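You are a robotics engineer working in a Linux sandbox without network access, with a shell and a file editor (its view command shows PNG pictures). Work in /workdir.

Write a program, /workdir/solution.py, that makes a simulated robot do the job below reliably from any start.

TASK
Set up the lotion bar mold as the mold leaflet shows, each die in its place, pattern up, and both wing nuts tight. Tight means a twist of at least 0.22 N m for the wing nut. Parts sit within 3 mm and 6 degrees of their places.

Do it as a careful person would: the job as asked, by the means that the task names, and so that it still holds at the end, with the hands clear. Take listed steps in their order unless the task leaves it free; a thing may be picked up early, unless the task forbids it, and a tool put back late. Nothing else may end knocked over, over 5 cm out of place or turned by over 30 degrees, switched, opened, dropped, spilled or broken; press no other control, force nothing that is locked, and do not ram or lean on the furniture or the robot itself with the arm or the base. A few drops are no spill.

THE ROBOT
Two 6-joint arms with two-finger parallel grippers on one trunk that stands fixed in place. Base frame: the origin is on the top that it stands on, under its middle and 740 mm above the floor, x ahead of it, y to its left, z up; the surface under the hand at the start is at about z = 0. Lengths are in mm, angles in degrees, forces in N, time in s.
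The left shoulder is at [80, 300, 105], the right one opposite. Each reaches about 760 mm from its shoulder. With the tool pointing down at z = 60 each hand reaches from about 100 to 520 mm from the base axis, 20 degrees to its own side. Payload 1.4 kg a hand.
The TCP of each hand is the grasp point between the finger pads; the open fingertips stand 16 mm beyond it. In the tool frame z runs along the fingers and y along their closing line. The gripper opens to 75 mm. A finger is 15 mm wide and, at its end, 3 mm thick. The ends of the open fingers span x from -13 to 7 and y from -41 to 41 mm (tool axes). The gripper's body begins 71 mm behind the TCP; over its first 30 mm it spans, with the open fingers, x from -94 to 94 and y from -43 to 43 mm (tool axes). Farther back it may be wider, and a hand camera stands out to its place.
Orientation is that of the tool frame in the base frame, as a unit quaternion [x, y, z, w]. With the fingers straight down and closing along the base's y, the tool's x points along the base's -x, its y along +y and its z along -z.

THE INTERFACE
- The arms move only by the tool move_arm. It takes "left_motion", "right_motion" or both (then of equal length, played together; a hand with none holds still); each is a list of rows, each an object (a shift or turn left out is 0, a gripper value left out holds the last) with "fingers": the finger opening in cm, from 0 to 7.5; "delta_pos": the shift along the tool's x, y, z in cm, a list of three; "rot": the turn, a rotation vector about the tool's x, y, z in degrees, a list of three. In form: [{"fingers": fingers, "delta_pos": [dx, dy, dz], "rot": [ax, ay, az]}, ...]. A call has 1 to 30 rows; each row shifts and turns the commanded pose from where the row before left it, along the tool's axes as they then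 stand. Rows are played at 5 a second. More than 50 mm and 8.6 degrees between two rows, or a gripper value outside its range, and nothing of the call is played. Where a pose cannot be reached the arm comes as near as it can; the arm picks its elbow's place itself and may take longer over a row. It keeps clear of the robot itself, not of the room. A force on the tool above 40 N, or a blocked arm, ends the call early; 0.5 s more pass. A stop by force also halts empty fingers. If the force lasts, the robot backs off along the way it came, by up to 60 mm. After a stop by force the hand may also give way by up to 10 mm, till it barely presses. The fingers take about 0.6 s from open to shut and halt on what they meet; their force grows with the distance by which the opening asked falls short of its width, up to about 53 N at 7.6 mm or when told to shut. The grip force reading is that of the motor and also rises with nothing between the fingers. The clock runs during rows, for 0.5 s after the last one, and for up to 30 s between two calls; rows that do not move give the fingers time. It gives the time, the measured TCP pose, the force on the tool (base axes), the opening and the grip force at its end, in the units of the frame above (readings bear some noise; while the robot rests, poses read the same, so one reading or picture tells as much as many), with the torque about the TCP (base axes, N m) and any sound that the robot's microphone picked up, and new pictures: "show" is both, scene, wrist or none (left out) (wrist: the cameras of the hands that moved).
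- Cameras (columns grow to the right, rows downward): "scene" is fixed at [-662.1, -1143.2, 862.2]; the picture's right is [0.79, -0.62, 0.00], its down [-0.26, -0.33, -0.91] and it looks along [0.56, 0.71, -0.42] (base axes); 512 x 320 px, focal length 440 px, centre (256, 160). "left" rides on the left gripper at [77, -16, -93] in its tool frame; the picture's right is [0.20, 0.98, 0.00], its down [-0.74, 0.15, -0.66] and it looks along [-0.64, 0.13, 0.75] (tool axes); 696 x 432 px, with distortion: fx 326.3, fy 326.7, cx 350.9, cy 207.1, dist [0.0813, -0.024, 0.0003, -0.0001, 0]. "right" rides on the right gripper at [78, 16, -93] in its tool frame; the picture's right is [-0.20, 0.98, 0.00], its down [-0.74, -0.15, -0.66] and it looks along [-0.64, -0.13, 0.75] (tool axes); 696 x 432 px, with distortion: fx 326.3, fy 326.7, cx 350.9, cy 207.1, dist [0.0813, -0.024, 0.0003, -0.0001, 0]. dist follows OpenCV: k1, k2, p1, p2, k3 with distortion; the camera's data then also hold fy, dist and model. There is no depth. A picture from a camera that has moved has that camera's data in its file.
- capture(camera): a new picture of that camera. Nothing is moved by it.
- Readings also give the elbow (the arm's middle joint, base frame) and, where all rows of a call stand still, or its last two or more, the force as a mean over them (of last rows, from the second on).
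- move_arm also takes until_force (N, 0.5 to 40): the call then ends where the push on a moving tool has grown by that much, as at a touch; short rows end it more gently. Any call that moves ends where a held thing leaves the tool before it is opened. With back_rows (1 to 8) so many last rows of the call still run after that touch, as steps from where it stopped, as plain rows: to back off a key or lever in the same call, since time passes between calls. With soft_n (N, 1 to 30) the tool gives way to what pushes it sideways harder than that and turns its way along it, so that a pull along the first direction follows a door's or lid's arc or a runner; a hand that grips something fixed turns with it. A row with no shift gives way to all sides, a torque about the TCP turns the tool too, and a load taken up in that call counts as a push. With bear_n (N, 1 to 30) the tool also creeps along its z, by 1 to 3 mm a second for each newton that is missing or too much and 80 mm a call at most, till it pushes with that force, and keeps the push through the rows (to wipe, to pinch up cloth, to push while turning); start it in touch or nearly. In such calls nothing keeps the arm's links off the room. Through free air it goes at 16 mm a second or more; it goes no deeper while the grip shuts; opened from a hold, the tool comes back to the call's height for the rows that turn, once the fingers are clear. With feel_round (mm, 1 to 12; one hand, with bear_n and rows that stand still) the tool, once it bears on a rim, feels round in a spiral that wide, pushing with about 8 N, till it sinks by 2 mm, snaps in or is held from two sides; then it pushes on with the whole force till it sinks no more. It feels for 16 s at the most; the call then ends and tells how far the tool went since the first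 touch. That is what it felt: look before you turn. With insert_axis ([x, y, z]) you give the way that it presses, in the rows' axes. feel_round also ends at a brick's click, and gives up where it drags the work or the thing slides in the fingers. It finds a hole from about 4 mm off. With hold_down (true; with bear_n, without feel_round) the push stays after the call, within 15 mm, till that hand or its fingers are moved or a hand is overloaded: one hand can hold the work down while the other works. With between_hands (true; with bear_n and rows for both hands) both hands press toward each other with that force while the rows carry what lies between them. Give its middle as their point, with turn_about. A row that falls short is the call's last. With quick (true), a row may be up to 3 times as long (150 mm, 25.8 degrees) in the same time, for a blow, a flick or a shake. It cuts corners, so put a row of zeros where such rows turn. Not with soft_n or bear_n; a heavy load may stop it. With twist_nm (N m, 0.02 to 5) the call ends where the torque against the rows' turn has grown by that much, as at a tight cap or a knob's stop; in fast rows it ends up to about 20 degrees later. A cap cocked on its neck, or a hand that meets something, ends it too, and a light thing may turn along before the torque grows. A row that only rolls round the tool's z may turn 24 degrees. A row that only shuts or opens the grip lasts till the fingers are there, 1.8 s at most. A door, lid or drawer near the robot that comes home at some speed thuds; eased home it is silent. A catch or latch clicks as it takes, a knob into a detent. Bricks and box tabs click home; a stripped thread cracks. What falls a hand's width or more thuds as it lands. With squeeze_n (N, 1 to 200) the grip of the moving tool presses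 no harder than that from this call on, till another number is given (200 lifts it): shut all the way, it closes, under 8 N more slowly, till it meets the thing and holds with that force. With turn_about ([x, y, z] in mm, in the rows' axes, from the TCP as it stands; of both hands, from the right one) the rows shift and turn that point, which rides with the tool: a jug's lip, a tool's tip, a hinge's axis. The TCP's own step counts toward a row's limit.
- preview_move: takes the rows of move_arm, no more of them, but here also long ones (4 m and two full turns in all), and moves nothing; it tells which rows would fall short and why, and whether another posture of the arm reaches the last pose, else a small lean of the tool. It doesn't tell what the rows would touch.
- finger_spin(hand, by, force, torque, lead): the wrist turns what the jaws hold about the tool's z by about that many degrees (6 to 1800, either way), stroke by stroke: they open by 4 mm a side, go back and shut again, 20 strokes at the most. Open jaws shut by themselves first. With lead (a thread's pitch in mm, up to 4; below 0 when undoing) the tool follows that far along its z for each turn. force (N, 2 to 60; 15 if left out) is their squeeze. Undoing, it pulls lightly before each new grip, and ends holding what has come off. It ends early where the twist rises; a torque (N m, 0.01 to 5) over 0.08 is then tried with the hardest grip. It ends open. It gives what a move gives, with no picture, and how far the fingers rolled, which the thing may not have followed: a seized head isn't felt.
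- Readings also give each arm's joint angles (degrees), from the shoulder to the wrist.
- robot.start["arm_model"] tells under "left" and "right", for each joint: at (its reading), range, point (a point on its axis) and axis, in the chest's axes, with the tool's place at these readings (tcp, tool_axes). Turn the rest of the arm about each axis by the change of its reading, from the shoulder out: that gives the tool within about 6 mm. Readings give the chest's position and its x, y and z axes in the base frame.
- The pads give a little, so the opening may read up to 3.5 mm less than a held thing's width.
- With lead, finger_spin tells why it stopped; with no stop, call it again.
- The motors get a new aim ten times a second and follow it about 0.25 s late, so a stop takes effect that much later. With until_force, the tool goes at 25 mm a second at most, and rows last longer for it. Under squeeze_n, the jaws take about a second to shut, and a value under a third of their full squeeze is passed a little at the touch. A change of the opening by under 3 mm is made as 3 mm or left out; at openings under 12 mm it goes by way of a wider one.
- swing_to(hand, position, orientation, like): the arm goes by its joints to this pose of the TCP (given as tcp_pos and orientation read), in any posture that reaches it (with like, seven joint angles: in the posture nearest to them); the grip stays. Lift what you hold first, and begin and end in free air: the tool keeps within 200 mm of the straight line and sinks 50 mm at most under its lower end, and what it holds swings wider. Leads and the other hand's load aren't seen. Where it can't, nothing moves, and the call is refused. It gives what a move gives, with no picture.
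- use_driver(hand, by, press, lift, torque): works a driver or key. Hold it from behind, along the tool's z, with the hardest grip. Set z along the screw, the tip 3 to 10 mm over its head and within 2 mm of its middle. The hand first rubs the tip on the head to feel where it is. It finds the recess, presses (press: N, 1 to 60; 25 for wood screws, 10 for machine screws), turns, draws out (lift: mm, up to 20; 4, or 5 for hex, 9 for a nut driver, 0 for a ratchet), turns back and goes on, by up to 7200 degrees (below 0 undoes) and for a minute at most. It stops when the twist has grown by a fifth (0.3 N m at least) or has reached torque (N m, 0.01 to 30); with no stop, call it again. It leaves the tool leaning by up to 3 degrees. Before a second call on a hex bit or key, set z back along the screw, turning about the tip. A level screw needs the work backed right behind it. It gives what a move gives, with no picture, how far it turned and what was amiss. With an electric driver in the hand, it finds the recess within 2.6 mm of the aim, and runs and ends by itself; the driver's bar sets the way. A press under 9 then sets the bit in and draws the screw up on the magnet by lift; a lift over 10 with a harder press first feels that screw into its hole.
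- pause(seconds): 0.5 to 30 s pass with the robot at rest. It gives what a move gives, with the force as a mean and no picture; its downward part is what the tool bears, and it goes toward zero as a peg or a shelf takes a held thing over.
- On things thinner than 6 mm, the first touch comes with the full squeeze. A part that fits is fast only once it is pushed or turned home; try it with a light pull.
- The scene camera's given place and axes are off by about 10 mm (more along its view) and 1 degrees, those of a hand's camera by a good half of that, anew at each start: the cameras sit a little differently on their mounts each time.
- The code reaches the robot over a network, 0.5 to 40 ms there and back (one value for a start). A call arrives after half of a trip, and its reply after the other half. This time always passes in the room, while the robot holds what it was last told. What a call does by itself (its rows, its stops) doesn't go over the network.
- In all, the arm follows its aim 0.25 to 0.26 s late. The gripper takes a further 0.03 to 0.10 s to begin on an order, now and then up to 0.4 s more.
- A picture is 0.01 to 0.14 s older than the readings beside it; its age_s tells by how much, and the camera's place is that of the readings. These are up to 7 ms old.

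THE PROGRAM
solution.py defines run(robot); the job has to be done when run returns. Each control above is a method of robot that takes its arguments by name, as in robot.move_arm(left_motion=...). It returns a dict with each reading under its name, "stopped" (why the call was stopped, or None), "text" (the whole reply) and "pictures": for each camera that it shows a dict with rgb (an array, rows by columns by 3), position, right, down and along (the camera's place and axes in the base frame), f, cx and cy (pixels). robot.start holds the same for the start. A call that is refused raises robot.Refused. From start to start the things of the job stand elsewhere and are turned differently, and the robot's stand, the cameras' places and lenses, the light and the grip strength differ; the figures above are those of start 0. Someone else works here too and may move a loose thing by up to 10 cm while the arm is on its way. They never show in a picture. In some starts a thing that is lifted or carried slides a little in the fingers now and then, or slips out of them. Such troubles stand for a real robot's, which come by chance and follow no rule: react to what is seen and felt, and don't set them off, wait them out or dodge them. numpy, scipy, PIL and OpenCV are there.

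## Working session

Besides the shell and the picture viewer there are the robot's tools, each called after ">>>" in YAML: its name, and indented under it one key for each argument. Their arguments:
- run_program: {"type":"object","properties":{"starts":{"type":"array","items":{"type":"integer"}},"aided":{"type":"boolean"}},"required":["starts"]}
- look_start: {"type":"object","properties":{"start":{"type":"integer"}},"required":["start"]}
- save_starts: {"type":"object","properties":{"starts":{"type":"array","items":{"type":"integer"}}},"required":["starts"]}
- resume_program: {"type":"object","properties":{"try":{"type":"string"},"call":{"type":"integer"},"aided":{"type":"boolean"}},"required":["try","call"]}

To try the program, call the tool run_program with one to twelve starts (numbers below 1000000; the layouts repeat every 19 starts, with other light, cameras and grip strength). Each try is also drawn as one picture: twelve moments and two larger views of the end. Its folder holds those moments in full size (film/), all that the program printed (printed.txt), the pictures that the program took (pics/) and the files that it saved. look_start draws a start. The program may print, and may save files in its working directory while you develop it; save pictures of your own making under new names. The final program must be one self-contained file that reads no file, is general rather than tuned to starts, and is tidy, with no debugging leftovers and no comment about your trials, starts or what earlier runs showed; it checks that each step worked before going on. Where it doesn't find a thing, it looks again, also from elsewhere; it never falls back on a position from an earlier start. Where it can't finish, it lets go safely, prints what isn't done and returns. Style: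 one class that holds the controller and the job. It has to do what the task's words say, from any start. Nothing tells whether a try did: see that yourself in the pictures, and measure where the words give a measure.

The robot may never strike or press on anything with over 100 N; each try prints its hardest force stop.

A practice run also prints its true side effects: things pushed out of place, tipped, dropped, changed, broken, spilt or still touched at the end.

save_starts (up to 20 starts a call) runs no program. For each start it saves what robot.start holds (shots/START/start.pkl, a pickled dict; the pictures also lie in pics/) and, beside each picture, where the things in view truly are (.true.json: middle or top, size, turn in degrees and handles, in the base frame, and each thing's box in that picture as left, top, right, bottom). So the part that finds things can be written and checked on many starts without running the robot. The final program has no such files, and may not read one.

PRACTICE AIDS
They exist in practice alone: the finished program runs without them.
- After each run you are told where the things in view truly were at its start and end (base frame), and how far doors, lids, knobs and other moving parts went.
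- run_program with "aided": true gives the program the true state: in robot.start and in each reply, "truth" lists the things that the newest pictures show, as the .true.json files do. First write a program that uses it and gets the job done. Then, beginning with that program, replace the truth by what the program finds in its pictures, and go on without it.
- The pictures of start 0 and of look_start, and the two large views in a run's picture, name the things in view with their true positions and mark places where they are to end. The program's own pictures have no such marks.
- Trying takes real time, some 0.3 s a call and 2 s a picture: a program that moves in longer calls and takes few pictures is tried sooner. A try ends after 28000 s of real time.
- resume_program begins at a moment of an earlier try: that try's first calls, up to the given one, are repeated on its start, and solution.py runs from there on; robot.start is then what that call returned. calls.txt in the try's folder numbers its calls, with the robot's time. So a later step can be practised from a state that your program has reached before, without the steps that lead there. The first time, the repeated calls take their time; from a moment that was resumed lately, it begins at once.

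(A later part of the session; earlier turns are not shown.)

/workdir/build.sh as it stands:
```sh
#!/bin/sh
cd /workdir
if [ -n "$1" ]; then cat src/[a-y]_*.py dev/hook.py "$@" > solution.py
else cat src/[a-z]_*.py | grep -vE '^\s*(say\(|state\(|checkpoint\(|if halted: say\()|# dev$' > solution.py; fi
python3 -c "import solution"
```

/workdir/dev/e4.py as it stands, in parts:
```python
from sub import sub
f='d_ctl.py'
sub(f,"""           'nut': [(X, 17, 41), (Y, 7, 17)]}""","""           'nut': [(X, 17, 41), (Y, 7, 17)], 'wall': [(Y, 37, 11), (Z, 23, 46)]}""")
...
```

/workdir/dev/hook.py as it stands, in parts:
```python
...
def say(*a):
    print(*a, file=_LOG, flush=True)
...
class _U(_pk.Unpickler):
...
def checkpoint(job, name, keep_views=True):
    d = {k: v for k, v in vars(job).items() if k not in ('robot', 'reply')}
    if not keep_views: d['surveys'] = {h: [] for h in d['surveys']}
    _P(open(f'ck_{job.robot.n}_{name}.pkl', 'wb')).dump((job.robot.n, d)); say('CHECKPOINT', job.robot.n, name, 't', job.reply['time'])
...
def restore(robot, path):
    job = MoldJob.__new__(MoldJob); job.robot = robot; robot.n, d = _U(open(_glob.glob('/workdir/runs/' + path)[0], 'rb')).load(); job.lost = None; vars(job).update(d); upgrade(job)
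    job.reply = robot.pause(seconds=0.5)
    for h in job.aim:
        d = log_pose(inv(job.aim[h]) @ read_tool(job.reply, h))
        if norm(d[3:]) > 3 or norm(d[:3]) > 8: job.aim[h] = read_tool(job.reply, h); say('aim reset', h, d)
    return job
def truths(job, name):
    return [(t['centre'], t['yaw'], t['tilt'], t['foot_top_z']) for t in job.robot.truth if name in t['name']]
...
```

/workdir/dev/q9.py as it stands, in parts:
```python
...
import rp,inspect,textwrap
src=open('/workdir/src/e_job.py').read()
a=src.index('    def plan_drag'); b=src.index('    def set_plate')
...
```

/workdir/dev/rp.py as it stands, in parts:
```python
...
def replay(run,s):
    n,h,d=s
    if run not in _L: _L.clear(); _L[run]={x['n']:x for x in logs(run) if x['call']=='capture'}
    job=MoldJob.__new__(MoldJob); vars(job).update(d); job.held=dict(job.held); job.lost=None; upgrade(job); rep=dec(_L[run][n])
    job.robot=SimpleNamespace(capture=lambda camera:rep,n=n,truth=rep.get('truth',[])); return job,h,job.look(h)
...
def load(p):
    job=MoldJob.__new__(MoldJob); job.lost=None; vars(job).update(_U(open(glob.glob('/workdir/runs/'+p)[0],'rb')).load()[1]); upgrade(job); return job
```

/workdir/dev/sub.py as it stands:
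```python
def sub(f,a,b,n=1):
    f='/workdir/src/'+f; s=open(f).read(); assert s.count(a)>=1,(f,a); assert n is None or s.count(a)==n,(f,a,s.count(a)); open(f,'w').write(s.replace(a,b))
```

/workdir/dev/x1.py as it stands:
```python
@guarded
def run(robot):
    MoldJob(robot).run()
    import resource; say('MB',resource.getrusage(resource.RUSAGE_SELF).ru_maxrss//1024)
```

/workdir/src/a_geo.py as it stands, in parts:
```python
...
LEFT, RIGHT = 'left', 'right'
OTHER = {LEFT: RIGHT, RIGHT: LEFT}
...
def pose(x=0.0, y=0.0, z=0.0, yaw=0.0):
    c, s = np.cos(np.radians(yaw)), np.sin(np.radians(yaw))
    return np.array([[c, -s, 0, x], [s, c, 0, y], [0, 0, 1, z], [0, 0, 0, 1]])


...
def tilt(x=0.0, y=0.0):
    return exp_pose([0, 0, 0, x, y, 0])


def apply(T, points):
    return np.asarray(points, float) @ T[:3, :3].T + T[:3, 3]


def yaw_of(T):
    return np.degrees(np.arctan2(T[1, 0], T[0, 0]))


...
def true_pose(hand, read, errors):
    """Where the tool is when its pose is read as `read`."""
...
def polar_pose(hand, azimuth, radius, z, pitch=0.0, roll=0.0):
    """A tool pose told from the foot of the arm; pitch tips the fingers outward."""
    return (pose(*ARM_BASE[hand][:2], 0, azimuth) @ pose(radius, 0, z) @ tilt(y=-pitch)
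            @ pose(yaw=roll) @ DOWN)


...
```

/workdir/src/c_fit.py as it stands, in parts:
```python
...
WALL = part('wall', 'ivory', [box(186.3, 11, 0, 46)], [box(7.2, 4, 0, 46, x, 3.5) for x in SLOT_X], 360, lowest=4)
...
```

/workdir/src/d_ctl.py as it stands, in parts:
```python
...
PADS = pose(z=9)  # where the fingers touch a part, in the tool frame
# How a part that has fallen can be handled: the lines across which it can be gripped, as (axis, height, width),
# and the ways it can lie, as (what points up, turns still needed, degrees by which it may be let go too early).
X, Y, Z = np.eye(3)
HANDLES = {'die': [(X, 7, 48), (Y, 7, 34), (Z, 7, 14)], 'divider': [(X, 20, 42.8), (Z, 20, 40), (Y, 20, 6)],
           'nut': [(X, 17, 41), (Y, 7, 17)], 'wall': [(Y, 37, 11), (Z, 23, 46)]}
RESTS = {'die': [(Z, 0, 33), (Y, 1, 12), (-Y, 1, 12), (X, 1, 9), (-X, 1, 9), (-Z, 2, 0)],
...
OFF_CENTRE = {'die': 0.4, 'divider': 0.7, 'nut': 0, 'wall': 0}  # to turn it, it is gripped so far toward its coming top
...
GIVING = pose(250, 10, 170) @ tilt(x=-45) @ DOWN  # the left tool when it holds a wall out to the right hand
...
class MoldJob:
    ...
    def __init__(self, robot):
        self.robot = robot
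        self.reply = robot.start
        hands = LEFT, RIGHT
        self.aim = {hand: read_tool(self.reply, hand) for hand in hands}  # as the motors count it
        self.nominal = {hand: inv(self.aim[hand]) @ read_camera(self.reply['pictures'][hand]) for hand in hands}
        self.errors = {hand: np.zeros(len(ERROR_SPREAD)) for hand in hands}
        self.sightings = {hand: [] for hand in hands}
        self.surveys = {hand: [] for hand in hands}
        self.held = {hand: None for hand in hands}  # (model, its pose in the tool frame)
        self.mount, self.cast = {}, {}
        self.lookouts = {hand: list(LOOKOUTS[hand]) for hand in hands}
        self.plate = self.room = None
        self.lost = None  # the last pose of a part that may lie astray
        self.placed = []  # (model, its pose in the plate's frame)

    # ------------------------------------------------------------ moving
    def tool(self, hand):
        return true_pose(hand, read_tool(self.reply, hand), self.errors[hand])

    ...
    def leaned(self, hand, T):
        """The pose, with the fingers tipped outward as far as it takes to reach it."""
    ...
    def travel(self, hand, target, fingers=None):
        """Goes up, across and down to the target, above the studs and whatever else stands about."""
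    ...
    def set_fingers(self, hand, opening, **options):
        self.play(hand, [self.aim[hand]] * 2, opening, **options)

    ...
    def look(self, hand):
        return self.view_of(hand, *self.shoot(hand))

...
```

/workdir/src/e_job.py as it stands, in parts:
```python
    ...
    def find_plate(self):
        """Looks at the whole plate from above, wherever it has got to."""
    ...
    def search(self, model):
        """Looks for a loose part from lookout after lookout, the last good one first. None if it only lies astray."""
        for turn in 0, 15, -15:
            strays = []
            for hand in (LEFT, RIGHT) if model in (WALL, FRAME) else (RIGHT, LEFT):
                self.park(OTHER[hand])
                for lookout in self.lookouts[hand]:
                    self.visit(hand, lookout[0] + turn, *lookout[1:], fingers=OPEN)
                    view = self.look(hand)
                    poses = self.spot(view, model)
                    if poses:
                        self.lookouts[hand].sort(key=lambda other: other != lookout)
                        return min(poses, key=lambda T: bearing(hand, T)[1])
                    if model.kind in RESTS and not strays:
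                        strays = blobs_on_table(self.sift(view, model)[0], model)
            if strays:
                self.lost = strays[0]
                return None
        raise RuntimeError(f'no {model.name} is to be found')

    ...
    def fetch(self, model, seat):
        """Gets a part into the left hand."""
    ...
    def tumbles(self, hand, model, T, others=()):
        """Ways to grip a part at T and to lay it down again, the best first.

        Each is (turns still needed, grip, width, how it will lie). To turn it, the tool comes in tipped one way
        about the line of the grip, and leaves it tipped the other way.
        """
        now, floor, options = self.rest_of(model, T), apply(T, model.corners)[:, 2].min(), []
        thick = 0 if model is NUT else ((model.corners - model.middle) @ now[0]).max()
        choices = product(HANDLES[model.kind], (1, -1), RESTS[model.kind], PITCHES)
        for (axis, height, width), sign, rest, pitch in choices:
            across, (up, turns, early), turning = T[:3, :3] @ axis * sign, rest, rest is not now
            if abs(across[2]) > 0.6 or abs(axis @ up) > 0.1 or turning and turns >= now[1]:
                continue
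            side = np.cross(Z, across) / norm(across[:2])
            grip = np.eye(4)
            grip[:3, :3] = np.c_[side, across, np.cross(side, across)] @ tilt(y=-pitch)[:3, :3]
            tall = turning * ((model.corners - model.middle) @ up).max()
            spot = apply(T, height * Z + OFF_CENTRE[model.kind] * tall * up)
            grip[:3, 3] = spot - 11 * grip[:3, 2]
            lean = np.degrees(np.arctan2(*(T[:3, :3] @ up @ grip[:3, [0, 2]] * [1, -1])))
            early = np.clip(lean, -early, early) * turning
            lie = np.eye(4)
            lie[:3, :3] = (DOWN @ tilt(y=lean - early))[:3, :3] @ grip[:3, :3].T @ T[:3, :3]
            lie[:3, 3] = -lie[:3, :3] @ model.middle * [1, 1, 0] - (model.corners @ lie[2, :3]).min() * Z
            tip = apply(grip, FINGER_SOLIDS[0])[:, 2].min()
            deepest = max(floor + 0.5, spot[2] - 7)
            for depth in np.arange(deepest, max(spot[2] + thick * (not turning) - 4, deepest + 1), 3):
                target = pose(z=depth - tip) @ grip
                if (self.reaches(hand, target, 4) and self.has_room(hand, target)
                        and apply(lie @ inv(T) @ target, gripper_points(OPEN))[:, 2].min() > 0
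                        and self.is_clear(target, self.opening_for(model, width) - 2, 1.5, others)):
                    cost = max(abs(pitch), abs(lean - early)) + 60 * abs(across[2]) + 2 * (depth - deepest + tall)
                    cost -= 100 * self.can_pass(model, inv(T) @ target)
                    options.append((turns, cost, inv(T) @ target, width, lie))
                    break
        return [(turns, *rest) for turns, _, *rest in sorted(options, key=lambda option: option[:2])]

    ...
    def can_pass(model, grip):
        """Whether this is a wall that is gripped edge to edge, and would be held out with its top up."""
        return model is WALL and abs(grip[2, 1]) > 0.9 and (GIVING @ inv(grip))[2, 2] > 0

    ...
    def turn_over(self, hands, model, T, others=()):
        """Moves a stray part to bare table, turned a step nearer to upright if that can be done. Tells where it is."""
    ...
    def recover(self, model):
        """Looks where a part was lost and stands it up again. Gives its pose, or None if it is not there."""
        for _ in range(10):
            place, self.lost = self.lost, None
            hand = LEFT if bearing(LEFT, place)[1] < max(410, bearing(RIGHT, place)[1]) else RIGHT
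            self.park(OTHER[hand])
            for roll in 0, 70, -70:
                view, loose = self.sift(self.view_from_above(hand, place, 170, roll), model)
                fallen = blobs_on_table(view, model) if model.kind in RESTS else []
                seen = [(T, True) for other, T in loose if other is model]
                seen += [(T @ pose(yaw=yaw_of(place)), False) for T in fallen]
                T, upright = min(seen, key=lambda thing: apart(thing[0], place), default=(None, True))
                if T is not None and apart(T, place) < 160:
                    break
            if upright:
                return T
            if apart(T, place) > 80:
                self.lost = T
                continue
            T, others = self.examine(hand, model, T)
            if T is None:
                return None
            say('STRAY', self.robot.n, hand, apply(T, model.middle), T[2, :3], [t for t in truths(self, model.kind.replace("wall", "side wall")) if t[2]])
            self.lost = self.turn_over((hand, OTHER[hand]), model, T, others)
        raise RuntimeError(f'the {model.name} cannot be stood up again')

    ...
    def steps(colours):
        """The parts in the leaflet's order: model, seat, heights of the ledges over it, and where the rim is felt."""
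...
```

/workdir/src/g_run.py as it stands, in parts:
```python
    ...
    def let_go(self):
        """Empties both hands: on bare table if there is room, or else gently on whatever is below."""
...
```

View /workdir/runs/049_start33/film.png

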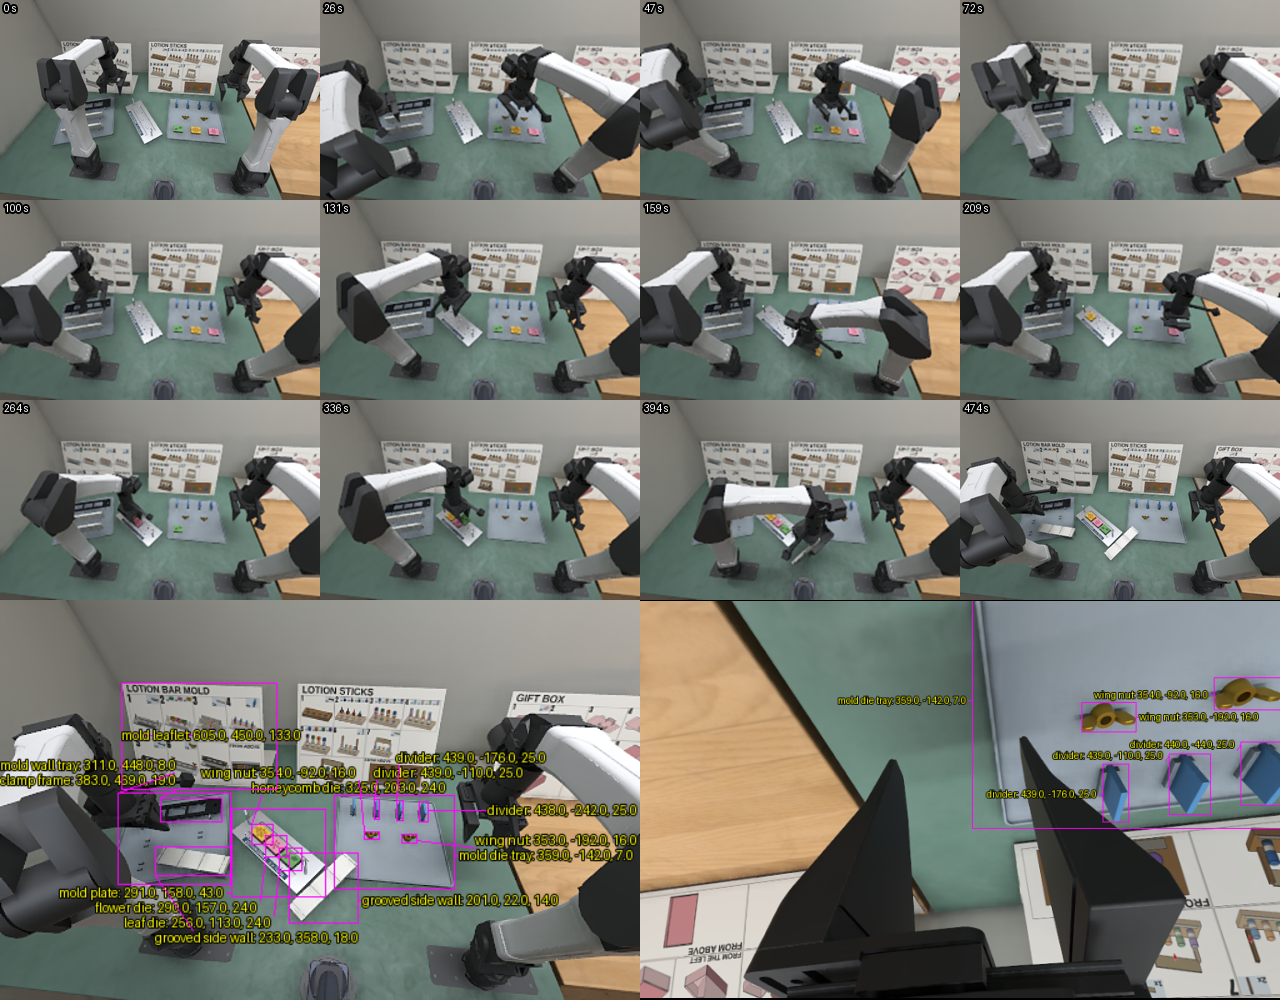

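```bash
cd /workdir/dev && python3 - <<'E'
from sub import sub
sub('d_ctl.py','''as (axis, height, width),''','''as (axis, spot, width),''')
sub('d_ctl.py','''HANDLES = {'die': [(X, 7, 48), (Y, 7, 34), (Z, 7, 14)], 'divider': [(X, 20, 42.8), (Z, 20, 40), (Y, 20, 6)],
           'nut': [(X, 17, 41), (Y, 7, 17)], 'wall': [(Y, 37, 11), (Z, 23, 46)]}''','''HANDLES = {'die': [(X, 7 * Z, 48), (Y, 7 * Z, 34), (Z, 7 * Z, 14)],
           'divider': [(X, 20 * Z, 42.8), (Z, 20 * Z, 40), (Y, 20 * Z, 6)],
           'nut': [(X, 17 * Z, 41), (Y, 7 * Z, 17)],
           'wall': [(Y, 37 * Z, 11), *((Z, 23 * Z + x * X, 46) for x in (0, -45, 45, -70, 70))]}''')
sub('e_job.py','''        for (axis, height, width), sign, rest, pitch in choices:''','''        for (axis, handle, width), sign, rest, pitch in choices:''')
sub('e_job.py','''spot = apply(T, height * Z + OFF_CENTRE''','''spot = apply(T, handle + OFF_CENTRE''')
sub('e_job.py','''                    cost -= 100 * self.can_pass(model, inv(T) @ target)''','''                    cost += abs(handle[0]) / 2 - 100 * self.can_pass(model, inv(T) @ target)''')
sub('e_job.py','''        """Whether this is a wall that is gripped edge to edge, and would be held out with its top up."""
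        return model is WALL and abs(grip[2, 1]) > 0.9 and (GIVING @ inv(grip))[2, 2] > 0''','''        """Whether this is a wall that is gripped edge to edge at its middle, and would be held out with its top up."""
        return model is WALL and abs(grip[2, 1]) > 0.9 and abs(grip[0, 3]) < 20 and (GIVING @ inv(grip))[2, 2] > 0''')
E
cat > x6.py <<'E'
@guarded
def run(robot):
    job=restore(robot,'049_start33/ck_325_drop.pkl')
    model,seat=job.steps(('yellow','pink','green'))[3][:2]
    home=load_home()
    for where in None,('tray',60,-12),('tray',70,12),('table',35),('tray',40,-25),('table',-35),('tray',40,25):
        try:
            if where:
                try:
                    if where[0]=='tray': job.travel(LEFT,job.leaned(LEFT,pose(z=where[1])@home@tilt(x=where[2])))
                    elif where[0]=='table': job.travel(LEFT,polar_pose(LEFT,-70,280,90,8,30)@tilt(x=where[1]))
                    lost=job.tool(LEFT)@job.held[LEFT][1]
                    job.held[LEFT]=None; job.set_fingers(LEFT,75); robot.pause(seconds=1); job.lost=lost
                except RuntimeError as e: say('EARLY',e)
                job.look(LEFT); say('DROPPED',where,robot.n,yaw_of(job.lost),truths(job,'side wall')); checkpoint(job,'drop',False)
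            for k in range(4):
                try: job.find_plate(); job.fetch(model,seat); say('FETCHED',robot.n,truths(job,'side wall')); break
                except RuntimeError as e:
                    say('TROUBLE',robot.n,e); job.let_go()
                    if k==3: raise
        except RuntimeError as e:
            say('ERROR',robot.n,e); return
def load_home():
    d=_U(open('/workdir/runs/041_start33/ck_293_got3.pkl','rb')).load()[1]
    return true_pose(LEFT,d['aim'][LEFT],d['errors'][LEFT])
E
cd .. && ./build.sh dev/x6.py
```

```text
(no output)
```

>>> resume_program:
  try: "049_start33"
  call: 325
  aided: true

```text
start 33: the program ran to its end; ended at 1429 s after 706 calls; force stops 0; side effects: mold side1 is still touched; picture: runs/050_start33/film.png
truly, at the start (base frame, mm): mold plate middle [319.0, 139.0, 43.0], turned -145.0 degrees; honeycomb die middle [279.0, -142.0, 12.0], turned -91.0 degrees; flower die middle [278.0, -230.0, 12.0], turned -91.0 degrees; leaf die middle [280.0, -54.0, 12.0], turned -91.0 degrees; grooved side wall middle [230.0, 424.0, 28.0], turned -73.0 degrees; grooved side wall middle [297.0, 444.0, 28.0], turned -73.0 degrees; divider middle [439.0, -110.0, 25.0], turned -91.0 degrees; divider middle [439.0, -176.0, 25.0], turned -91.0 degrees; divider middle [438.0, -242.0, 25.0], turned -91.0 degrees; clamp frame middle [383.0, 469.0, 19.0], turned -73.0 degrees; wing nut middle [354.0, -92.0, 16.0], turned -91.0 degrees; wing nut middle [353.0, -192.0, 16.0], turned -91.0 degrees; mold die tray middle [359.0, -142.0, 7.0], turned -91.0 degrees; mold wall tray middle [311.0, 448.0, 8.0], turned -73.0 degrees; mold leaflet middle [605.0, 450.0, 133.0], turned -89.0 degrees;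 stick leaflet middle [637.0, -70.0, 133.0], turned -90.0 degrees
truly, at the end (base frame, mm): mold plate middle [291.0, 157.0, 43.0], turned -127.0 degrees; flower die middle [290.0, 157.0, 24.0], turned 52.0 degrees; leaf die middle [256.0, 113.0, 24.0], turned 52.0 degrees; grooved side wall middle [262.0, 433.0, 11.0], turned 107.0 degrees; grooved side wall middle [167.0, -47.0, 41.0], turned -94.0 degrees; divider middle [440.0, -44.0, 25.0], turned -91.0 degrees; divider middle [439.0, -110.0, 25.0], turned -91.0 degrees; divider middle [439.0, -176.0, 25.0], turned -91.0 degrees; divider middle [438.0, -242.0, 25.0], turned -91.0 degrees; clamp frame middle [383.0, 469.0, 19.0], turned -73.0 degrees; wing nut middle [354.0, -92.0, 16.0], turned -91.0 degrees; wing nut middle [353.0, -192.0, 16.0], turned -91.0 degrees; mold die tray middle [359.0, -142.0, 7.0], turned -91.0 degrees; stick leaflet middle [637.0, -70.0, 133.0], turned -90.0 degrees
```

```bash
cd /workdir && grep -v "spot\|held \|plate \|footprint\|at part\|gripped\|CHECK\|locate" runs/050_start33/dev.txt | cut -c1-200
```

```text
   slots [0.   0.01 0.01 0.01 0.   0.  ]
STRAY 337 left [165.82  -8.05  10.51] [-0.01 -0.96 -0.27] [([152.0, -14.0, 11.0], 127.0, 105, [0.0, 22.0])]
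  tumble 1 [ 0.    0.27 -0.96] [ 0.01 -0.   -1.  ] [-0. -1.  0.] 46
lowered 3.7 n 349 pos [163.16 -10.41  26.1 ] lag [-0.28  0.36 -3.62  0.07 -0.19  0.02] F [ 1.5 -4.9  9.8] M [-0.19  0.18  0.08] gap 69.5 0.0 
grabbed n 351 pos [162.95 -10.48  26.12] lag [-0.22  0.16 -3.69 -0.03  0.14 -0.13] F [ 0.2 -2.1  2.9] M [ 0.05  0.02 -0.02] gap 45.4 50.4 
  pass 0.93 [-1.57 -2.56 -3.37  0.43 -0.12 -1.82]
taken n 360 pos [184.29  -7.3  168.4 ] lag [ 0.15 -0.34  0.34  0.03 -0.22  0.01] F [ 0.1  0.2 -0.3] M [-0.04  0.02  0.03] gap 10.4 50.3 
lowered 4.8 n 375 pos [ 173.41 -110.3    41.33] lag [ 1.72  0.6   0.67 -0.06  0.4   0.05] F [ 1.7  3.1 18.7] M [-0.15  0.12 -0.01] gap 10.4 50.4 
FETCHED 393 [([167.0, -47.0, 43.0], -94.0, 0, [20.0, 67.0]), ([297.0, 444.0, 28.0], -73.0, 0, [5.0, 51.0])]
EARLY the wall has slipped out of the left hand
DROPPED ('tray', 60, -12) 395 -93.79237492010103 [([191.0, -31.0, 14.0], -92.0, 90, [0.0, 28.0]), ([297.0, 444.0, 28.0], -73.0, 0, [5.0, 51.0])]
   slots [0.02 0.   0.04 0.01 0.02 0.  ]
STRAY 405 left [204.69 -22.97  15.21] [-0.07 -1.   -0.03] [([191.0, -31.0, 14.0], -92.0, 90, [0.0, 28.0])]
  tumble 1 [ 0.   -0.03 -1.  ] [-0.07 -0.   -1.  ] [ 0. -1.  0.] 46
lowered 2.8 n 416 pos [205.81 -23.76  28.04] lag [-0.75  0.83 -0.25 -0.24 -0.3  -0.03] F [ 0.9 -3.9  8.2] M [-0.04 -0.31 -0.07] gap 68.8 0.0 
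grabbed n 418 pos [206.49 -23.6   27.77] lag [-0.57  1.52 -0.01 -0.81 -0.36  0.19] F [ 0.2 -1.5  2.2] M [ 0.03 -0.08 -0.03] gap 45.5 49.8 
lowered 3.0 n 429 pos [435.49 110.58  19.99] lag [-0.33  0.09 -1.91  0.13  0.09  0.06] F [0.8 0.5 4.2] M [-0.14  0.26  0.01] gap 45.5 50.0 
   slots [0.   0.   0.02 0.   0.02 0.  ]
STRAY 441 left [432.33 109.4    4.79] [ 0.   -1.    0.01] [([420.0, 103.0, 6.0], -127.0, 90, [0.0, 11.0])]
  tumble 1 [ 0.   -0.01 -1.  ] [-0. -0. -1.] [ 0. -1.  0.] 46
lowered 4.3 n 453 pos [432.38 110.66  18.12] lag [-1.05  0.64 -2.1   0.22 -0.05 -0.26] F [-0.2 -0.1  0.5] M [-0.01  0.   -0.04] gap 69.0 0.1 
grabbed n 455 pos [434.14 110.97  20.98] lag [-2.34 -0.61 -4.95  0.22 -0.31 -0.37] F [-0.9  0.9  1.6] M [ 0.   -0.12  0.  ] gap 45.4 50.2 
  pass 0.88 [-0.16 -3.97 -1.91 -0.56 -0.1  -1.51]
taken n 465 pos [183.23  -8.66 171.97] lag [-0.06 -0.52 -0.28  0.18 -0.12  0.04] F [-0.1  0.1  0.6] M [ 0.15  0.06 -0.09] gap 10.4 50.3 
lowered 3.1 n 480 pos [ 173.05 -107.58   43.95] lag [-1.17  1.   -1.76  0.11  0.08  0.21] F [ 1.   3.7 12. ] M [-0.26  0.09  0.  ] gap 10.4 50.0 
FETCHED 498 [([166.0, -42.0, 43.0], -94.0, 1, [19.0, 66.0]), ([297.0, 444.0, 28.0], -73.0, 0, [5.0, 51.0])]
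DROPPED ('tray', 70, 12) 505 107.10816071045267 [([262.0, 433.0, 11.0], 107.0, 90, [5.0, 16.0]), ([297.0, 444.0, 28.0], -73.0, 0, [5.0, 51.0])]
   slots [1.12 0.   0.79 1.14 0.67 1.1 ]
STRAY 515 left [273.37 438.2    8.65] [-0.    1.    0.07] [([262.0, 433.0, 11.0], 107.0, 90, [5.0, 16.0])]
TROUBLE 515 the wall lies where no hand can grip it
FETCHED 528 [([262.0, 433.0, 11.0], 107.0, 90, [5.0, 16.0]), ([298.0, 444.0, 48.0], -73.0, 1, [25.0, 71.0])]
DROPPED ('table', 35) 534 140.2202459576624 [([262.0, 433.0, 11.0], 107.0, 90, [5.0, 16.0]), ([171.0, 6.0, 12.0], 139.0, 87, [0.0, 25.0])]
   slots [0.67 0.57 1.36 0.   0.96 0.78]
STRAY 545 left [184.67  12.11  11.36] [-0.08  1.    0.06] [([262.0, 433.0, 11.0], 107.0, 90, [5.0, 16.0]), ([171.0, 6.0, 12.0], 139.0, 87, [0.0, 25.0])]
  tumble 1 [ 0.    0.06 -1.  ] [ 0.08  0.   -1.  ] [-0.  1. -0.] 46
lowered 0.8 n 558 pos [183.17  10.92  23.28] lag [ 0.36 -1.28  0.57  0.21 -0.4  -0.33] F [0.2 0.6 1.2] M [-0.02  0.07 -0.01] gap 69.0 0.1 
grabbed n 560 pos [182.46  11.41  22.84] lag [ 1.22 -1.39  1.01  0.14 -0.25 -0.32] F [ 1.8 -1.8  1.7] M [-0.06  0.04  0.  ] gap 45.5 49.8 
lowered 3.5 n 573 pos [434.38 109.6   19.54] lag [ 0.43 -0.35 -1.46 -0.36  0.06  0.03] F [ 0.3 -0.1  4.3] M [-0.2   0.31 -0.01] gap 45.5 49.8 
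   slots [0.99 0.   0.69 0.98 0.7  1.02]
STRAY 585 left [432.56 109.62   4.42] [-0.01  1.    0.01] [([262.0, 433.0, 11.0], 107.0, 90, [5.0, 16.0]), ([419.0, 103.0, 6.0], 53.0, 90, [0.0, 11.0])]
  tumble 1 [ 0.   -0.01 -1.  ] [-0.01 -0.   -1.  ] [-0.  1. -0.] 46
lowered 1.2 n 594 pos [433.87 109.16  18.07] lag [-0.43 -1.39  0.29  0.12  0.03  0.16] F [0.  0.7 1. ] M [-0.02  0.01 -0.02] gap 69.0 0.0 
grabbed n 596 pos [434.78 109.59  17.29] lag [-1.32 -1.85  1.07  0.22  0.07  0.06] F [-2.6  0.4 -0.1] M [ 0.06 -0.09  0.05] gap 45.5 50.1 
  pass 0.89 [ 1.36  4.57 -0.68 -0.34  0.12 -0.78]
taken n 606 pos [183.44  -5.03 172.05] lag [-0.16  0.04  0.51  0.21 -0.14  0.17] F [-0.5 -0.2  0.1] M [ 0.1  -0.04 -0.07] gap 10.4 50.7 
lowered 5.5 n 623 pos [ 173.9  -107.69   42.07] lag [-0.05  0.27 -0.3  -0.08  0.07  0.14] F [ 1.3  2.1 19.2] M [0.02 0.12 0.02] gap 10.4 50.5 
FETCHED 642 [([262.0, 433.0, 11.0], 107.0, 90, [5.0, 16.0]), ([167.0, -45.0, 41.0], 85.0, 0, [17.0, 64.0])]
DROPPED ('tray', 40, -25) 649 -73.06924549145154 [([262.0, 433.0, 11.0], 107.0, 90, [5.0, 16.0]), ([246.0, 430.0, 22.0], -74.0, 90, [16.0, 27.0])]
   slots [0.   0.   0.02 0.   0.   0.  ]
STRAY 800 left [256.77 434.75  19.18] [-0.   -1.    0.01] [([262.0, 433.0, 11.0], 107.0, 90, [5.0, 16.0]), ([246.0, 430.0, 22.0], -74.0, 90, [16.0, 27.0])]
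  tumble 1 [ 0.   -0.01 -1.  ] [ 0.  0. -1.] [ 0. -1. -0.] 46
lowered 2.6 n 810 pos [257.59 435.81  30.78] lag [-0.79 -1.17 -0.39  0.19 -0.11 -0.16] F [-0.6  1.   8.5] M [ 0.18 -0.26  0.05] gap 68.8 0.0 
grabbed n 812 pos [259.63 436.2   31.2 ] lag [-0.6  -3.24 -0.79  0.7  -0.2  -0.16] F [-1.  -0.4  2.9] M [ 0.05 -0.09  0.01] gap 45.5 50.3 
  pass 0.94 [ 0.52 -3.93  0.44  0.33 -0.09 -1.2 ]
taken n 822 pos [179.03  -2.65 173.67] lag [ 0.05 -0.51 -0.99  0.14  0.06 -0.08] F [ 0.2 -0.2  0.2] M [ 0.11  0.1  -0.05] gap 10.4 50.1 
lowered 3.2 n 838 pos [ 174.69 -107.96   43.81] lag [-0.28 -0.44 -1.45 -0.07  0.2   0.29] F [1.4 1.9 9.8] M [-0.26  0.11  0.03] gap 10.4 50.1 
FETCHED 858 [([262.0, 433.0, 11.0], 107.0, 90, [5.0, 16.0]), ([166.0, -42.0, 41.0], -94.0, 0, [18.0, 64.0])]
DROPPED ('table', -35) 864 -39.785466720145685 [([262.0, 433.0, 11.0], 107.0, 90, [5.0, 16.0]), ([180.0, 19.0, 30.0], -40.0, 5, [0.0, 60.0])]
TROUBLE 926 the wall cannot be picked up
FETCHED 954 [([262.0, 433.0, 11.0], 107.0, 90, [5.0, 16.0]), ([175.0, 17.0, 49.0], -39.0, 5, [19.0, 79.0])]
DROPPED ('tray', 40, 25) 961 108.8462429306264 [([262.0, 433.0, 11.0], 107.0, 90, [5.0, 16.0]), ([210.0, 415.0, 19.0], 124.0, 94, [9.0, 28.0])]
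   slots [0.   0.   0.   0.02 0.   0.01]
STRAY 972 left [221.08 419.57  16.52] [-0.03 -1.   -0.08] [([262.0, 433.0, 11.0], 107.0, 90, [5.0, 16.0]), ([210.0, 415.0, 19.0], 124.0, 94, [9.0, 28.0])]
  tumble 1 [-0.    0.08 -1.  ] [ 0.03  0.   -1.  ] [ 0. -1.  0.] 46
lowered 2.0 n 983 pos [221.08 419.04  28.82] lag [-0.43  0.51  0.29 -0.06  0.18 -0.19] F [ 0.1 -0.4  3. ] M [ 0.03 -0.03 -0.03] gap 69.5 0.1 
grabbed n 985 pos [221.39 418.71  29.23] lag [-0.88  0.61 -0.11 -0.06  0.17 -0.04] F [-1.   0.6  0.1] M [-0.01 -0.03  0.01] gap 45.5 49.7 
  pass 0.79 [-7.11 -4.55 -4.08 -0.42 -0.1   3.76]
taken n 996 pos [182.39  -5.35 167.14] lag [ 0.27 -0.03  0.14 -0.11 -0.05  0.17] F [-0.6 -0.7  0. ] M [ 0.09 -0.04 -0.07] gap 10.4 50.1 
lowered 4.3 n 1011 pos [ 174.37 -108.1    40.74] lag [-0.95 -0.22  0.79 -0.1   0.05  0.3 ] F [ 1.2  4.5 16.4] M [-0.38  0.13  0.03] gap 10.4 50.0 
FETCHED 1031 [([262.0, 433.0, 11.0], 107.0, 90, [5.0, 16.0]), ([167.0, -47.0, 41.0], -94.0, 1, [18.0, 65.0])]
```

```bash
cd /workdir && awk '/DROPPED .* 864/,/FETCHED 954/' runs/050_start33/dev.txt | cut -c1-170 | head -70;  awk '/DROPPED .* 649/,/STRAY 800/' runs/050_start33/dev.txt | cut -c1-170 | head -60
```

```text
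DROPPED ('table', -35) 864 -39.785466720145685 [([262.0, 433.0, 11.0], 107.0, 90, [5.0, 16.0]), ([180.0, 19.0, 30.0], -40.0, 5, [0.0, 60.0])]
CHECKPOINT 864 drop t 1227.1
   plate 1.0 1.0 0.67 [ 0.01  0.07  0.04 -0.13  0.    0.02] plate
   spot wall 0.82 0.72 [197.52  18.59   2.37] [196.23  19.62   4.66] -40.4
   spot wall 0.67 1.0 [201.19  16.32  -0.13] [200.06  16.4    3.09] -39.2
   spot wall 0.84 0.73 [197.46  19.84   3.59] [197.24  19.78   4.59] -40.1
   spot wall 0.67 1.0 [201.59  16.38  -0.64] [200.41  16.24   3.36] -39.2
   spot wall 0.8 0.75 [201.67  15.09  -0.44] [197.28  19.56   4.46] 139.8
   spot wall 0.82 0.74 [199.04  19.05   2.49] [197.75  20.03   4.68] -40.1
   spot wall 0.63 1.0 [202.58  16.93  -0.43] [201.37  16.9    3.1 ] -38.9
   spot wall 0.84 0.74 [196.97  18.53   2.63] [196.33  19.75   4.58] -40.2
   spot wall 0.68 0.98 [201.78  16.78   1.1 ] [200.38  16.87   4.07] -39.1
at part n 901 pos [163.27  47.1   50.67] lag [-0.14  0.01  0.33 -0.04  0.31 -0.03] F [-0.4  2.9 -0.7] M [-0.04 -0.03 -0.04] gap 36.0 0.0 
gripped n 902 pos [163.06  47.09  50.87] lag [ 0.02 -0.13  0.13 -0.04  0.31  0.08] F [-0.5  0.7  0.4] M [-0.05 -0.04  0.  ] gap 10.4 50.0 
   held sought
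   held fresh 0.53 0.27 [-1.88 -0.05  0.8   0.05 -4.61 -0.04] 10.4
   held sought
   held  0.57 0.44 [ 0.24  0.27  4.65 -0.54  3.71 -0.57] 10.4
   spot wall 0.83 0.74 [192.73  18.79   3.63] [192.72  19.04   4.61] -40.0
   spot wall 0.87 0.75 [192.54  18.26   2.72] [192.45  18.82   4.36] -40.0
   spot wall 0.85 0.74 [194.86  18.2    2.15] [193.57  19.53   4.58] -39.7
   spot wall 0.65 0.98 [188.72  23.69   0.74] [187.37  23.95   4.45] -38.6
TROUBLE 926 the wall cannot be picked up
   plate 1.0 1.0 0.66 [ 0.02  0.08  0.03 -0.13  0.03  0.03] plate
   spot wall 0.87 0.73 [194.84  17.99   1.69] [193.33  19.4    4.4 ] -39.9
   spot wall 0.65 1.0 [198.9   16.42  -0.26] [197.81  16.48   3.  ] -38.6
   spot wall 0.83 0.74 [195.17  18.32   2.54] [193.58  19.06   4.66] -39.8
   spot wall 0.84 0.73 [193.35  19.25   3.3 ] [192.97  19.89   4.71] -39.7
   spot wall 0.73 0.98 [188.05  23.01   1.07] [186.97  23.16   4.32] -38.8
at part n 950 pos [149.66  53.45  50.6 ] lag [ 0.05  0.26  0.4  -0.25  0.04 -0.16] F [ 0.6 -0.8  0.3] M [ 0.   -0.02  0.02] gap 36.0 0.0 
gripped n 951 pos [149.89  53.81  50.63] lag [ 0.09  0.68  0.37 -0.03  0.33 -0.15] F [-1.1  1.6 -0.5] M [-0.04 -0.06  0.01] gap 10.3 50.1 
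   held fresh 0.85 1.0 [-1.14 -0.32  1.09  0.42 -2.19 -0.65] 10.3
   held  0.86 0.89 [-0.56  0.36 -0.2  -1.18 -2.04  0.07] 10.3
FETCHED 954 [([262.0, 433.0, 11.0], 107.0, 90, [5.0, 16.0]), ([175.0, 17.0, 49.0], -39.0, 5, [19.0, 79.0])]
DROPPED ('tray', 40, -25) 649 -73.06924549145154 [([262.0, 433.0, 11.0], 107.0, 90, [5.0, 16.0]), ([246.0, 430.0, 22.0], -74.0, 90, [16.0, 27.0])]
CHECKPOINT 649 drop t 872.8
   plate 1.0 1.0 0.66 [-0.06  0.06  0.06 -0.13 -0.04 -0.01] plate
   locate [np.float64(0.16), np.float64(0.46), np.float64(0.31), np.float64(0.44), np.float64(0.38)]
   locate [np.float64(0.15), np.float64(0.47), np.float64(0.37), np.float64(0.48), np.float64(0.46)]
   locate [np.float64(0.15), np.float64(0.39), np.float64(0.39), np.float64(0.52), np.float64(0.5)]
   locate [np.float64(0.14), np.float64(0.48), np.float64(0.35), np.float64(0.47), np.float64(0.51)]
   locate [np.float64(0.15), np.float64(0.47), np.float64(0.35), np.float64(0.51), np.float64(0.51)]
   locate [np.float64(0.15), np.float64(0.46), np.float64(0.33), np.float64(0.9), np.float64(0.9)]
   slots [0.   0.   0.02 0.   0.   0.  ]
STRAY 800 left [256.77 434.75  19.18] [-0.   -1.    0.01] [([262.0, 433.0, 11.0], 107.0, 90, [5.0, 16.0]), ([246.0, 430.0, 22.0], -74.0, 90, [16.0, 27.0])]
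```

```bash
cd /workdir/dev && python3 - <<'E'
from sub import sub
sub('d_ctl.py','''        self.lost = None  # the last pose of a part that may lie astray
''','''        self.lost = None  # the last pose of a part that may lie astray
        self.heading = 0.0  # how the last fallen part pointed
''')
sub('e_job.py','''                self.lost = strays[0]
''','''                self.lost = strays[0] @ pose(yaw=self.heading)
''')
sub('e_job.py','''            self.lost = self.turn_over((hand, OTHER[hand]), model, T, others)''','''            self.heading = yaw_of(T)
            self.lost = self.turn_over((hand, OTHER[hand]), model, T, others)''')
E
sed -i 's/job.lost = None; vars/job.lost = None; job.heading = 0; vars/' hook.py; sed -i 's/job.lost=None;/job.lost=None; job.heading=0;/' rp.py; cd .. && ./build.sh dev/x1.py && rm -rf runs/03[0-9]_*
```

```text
(no output)
```

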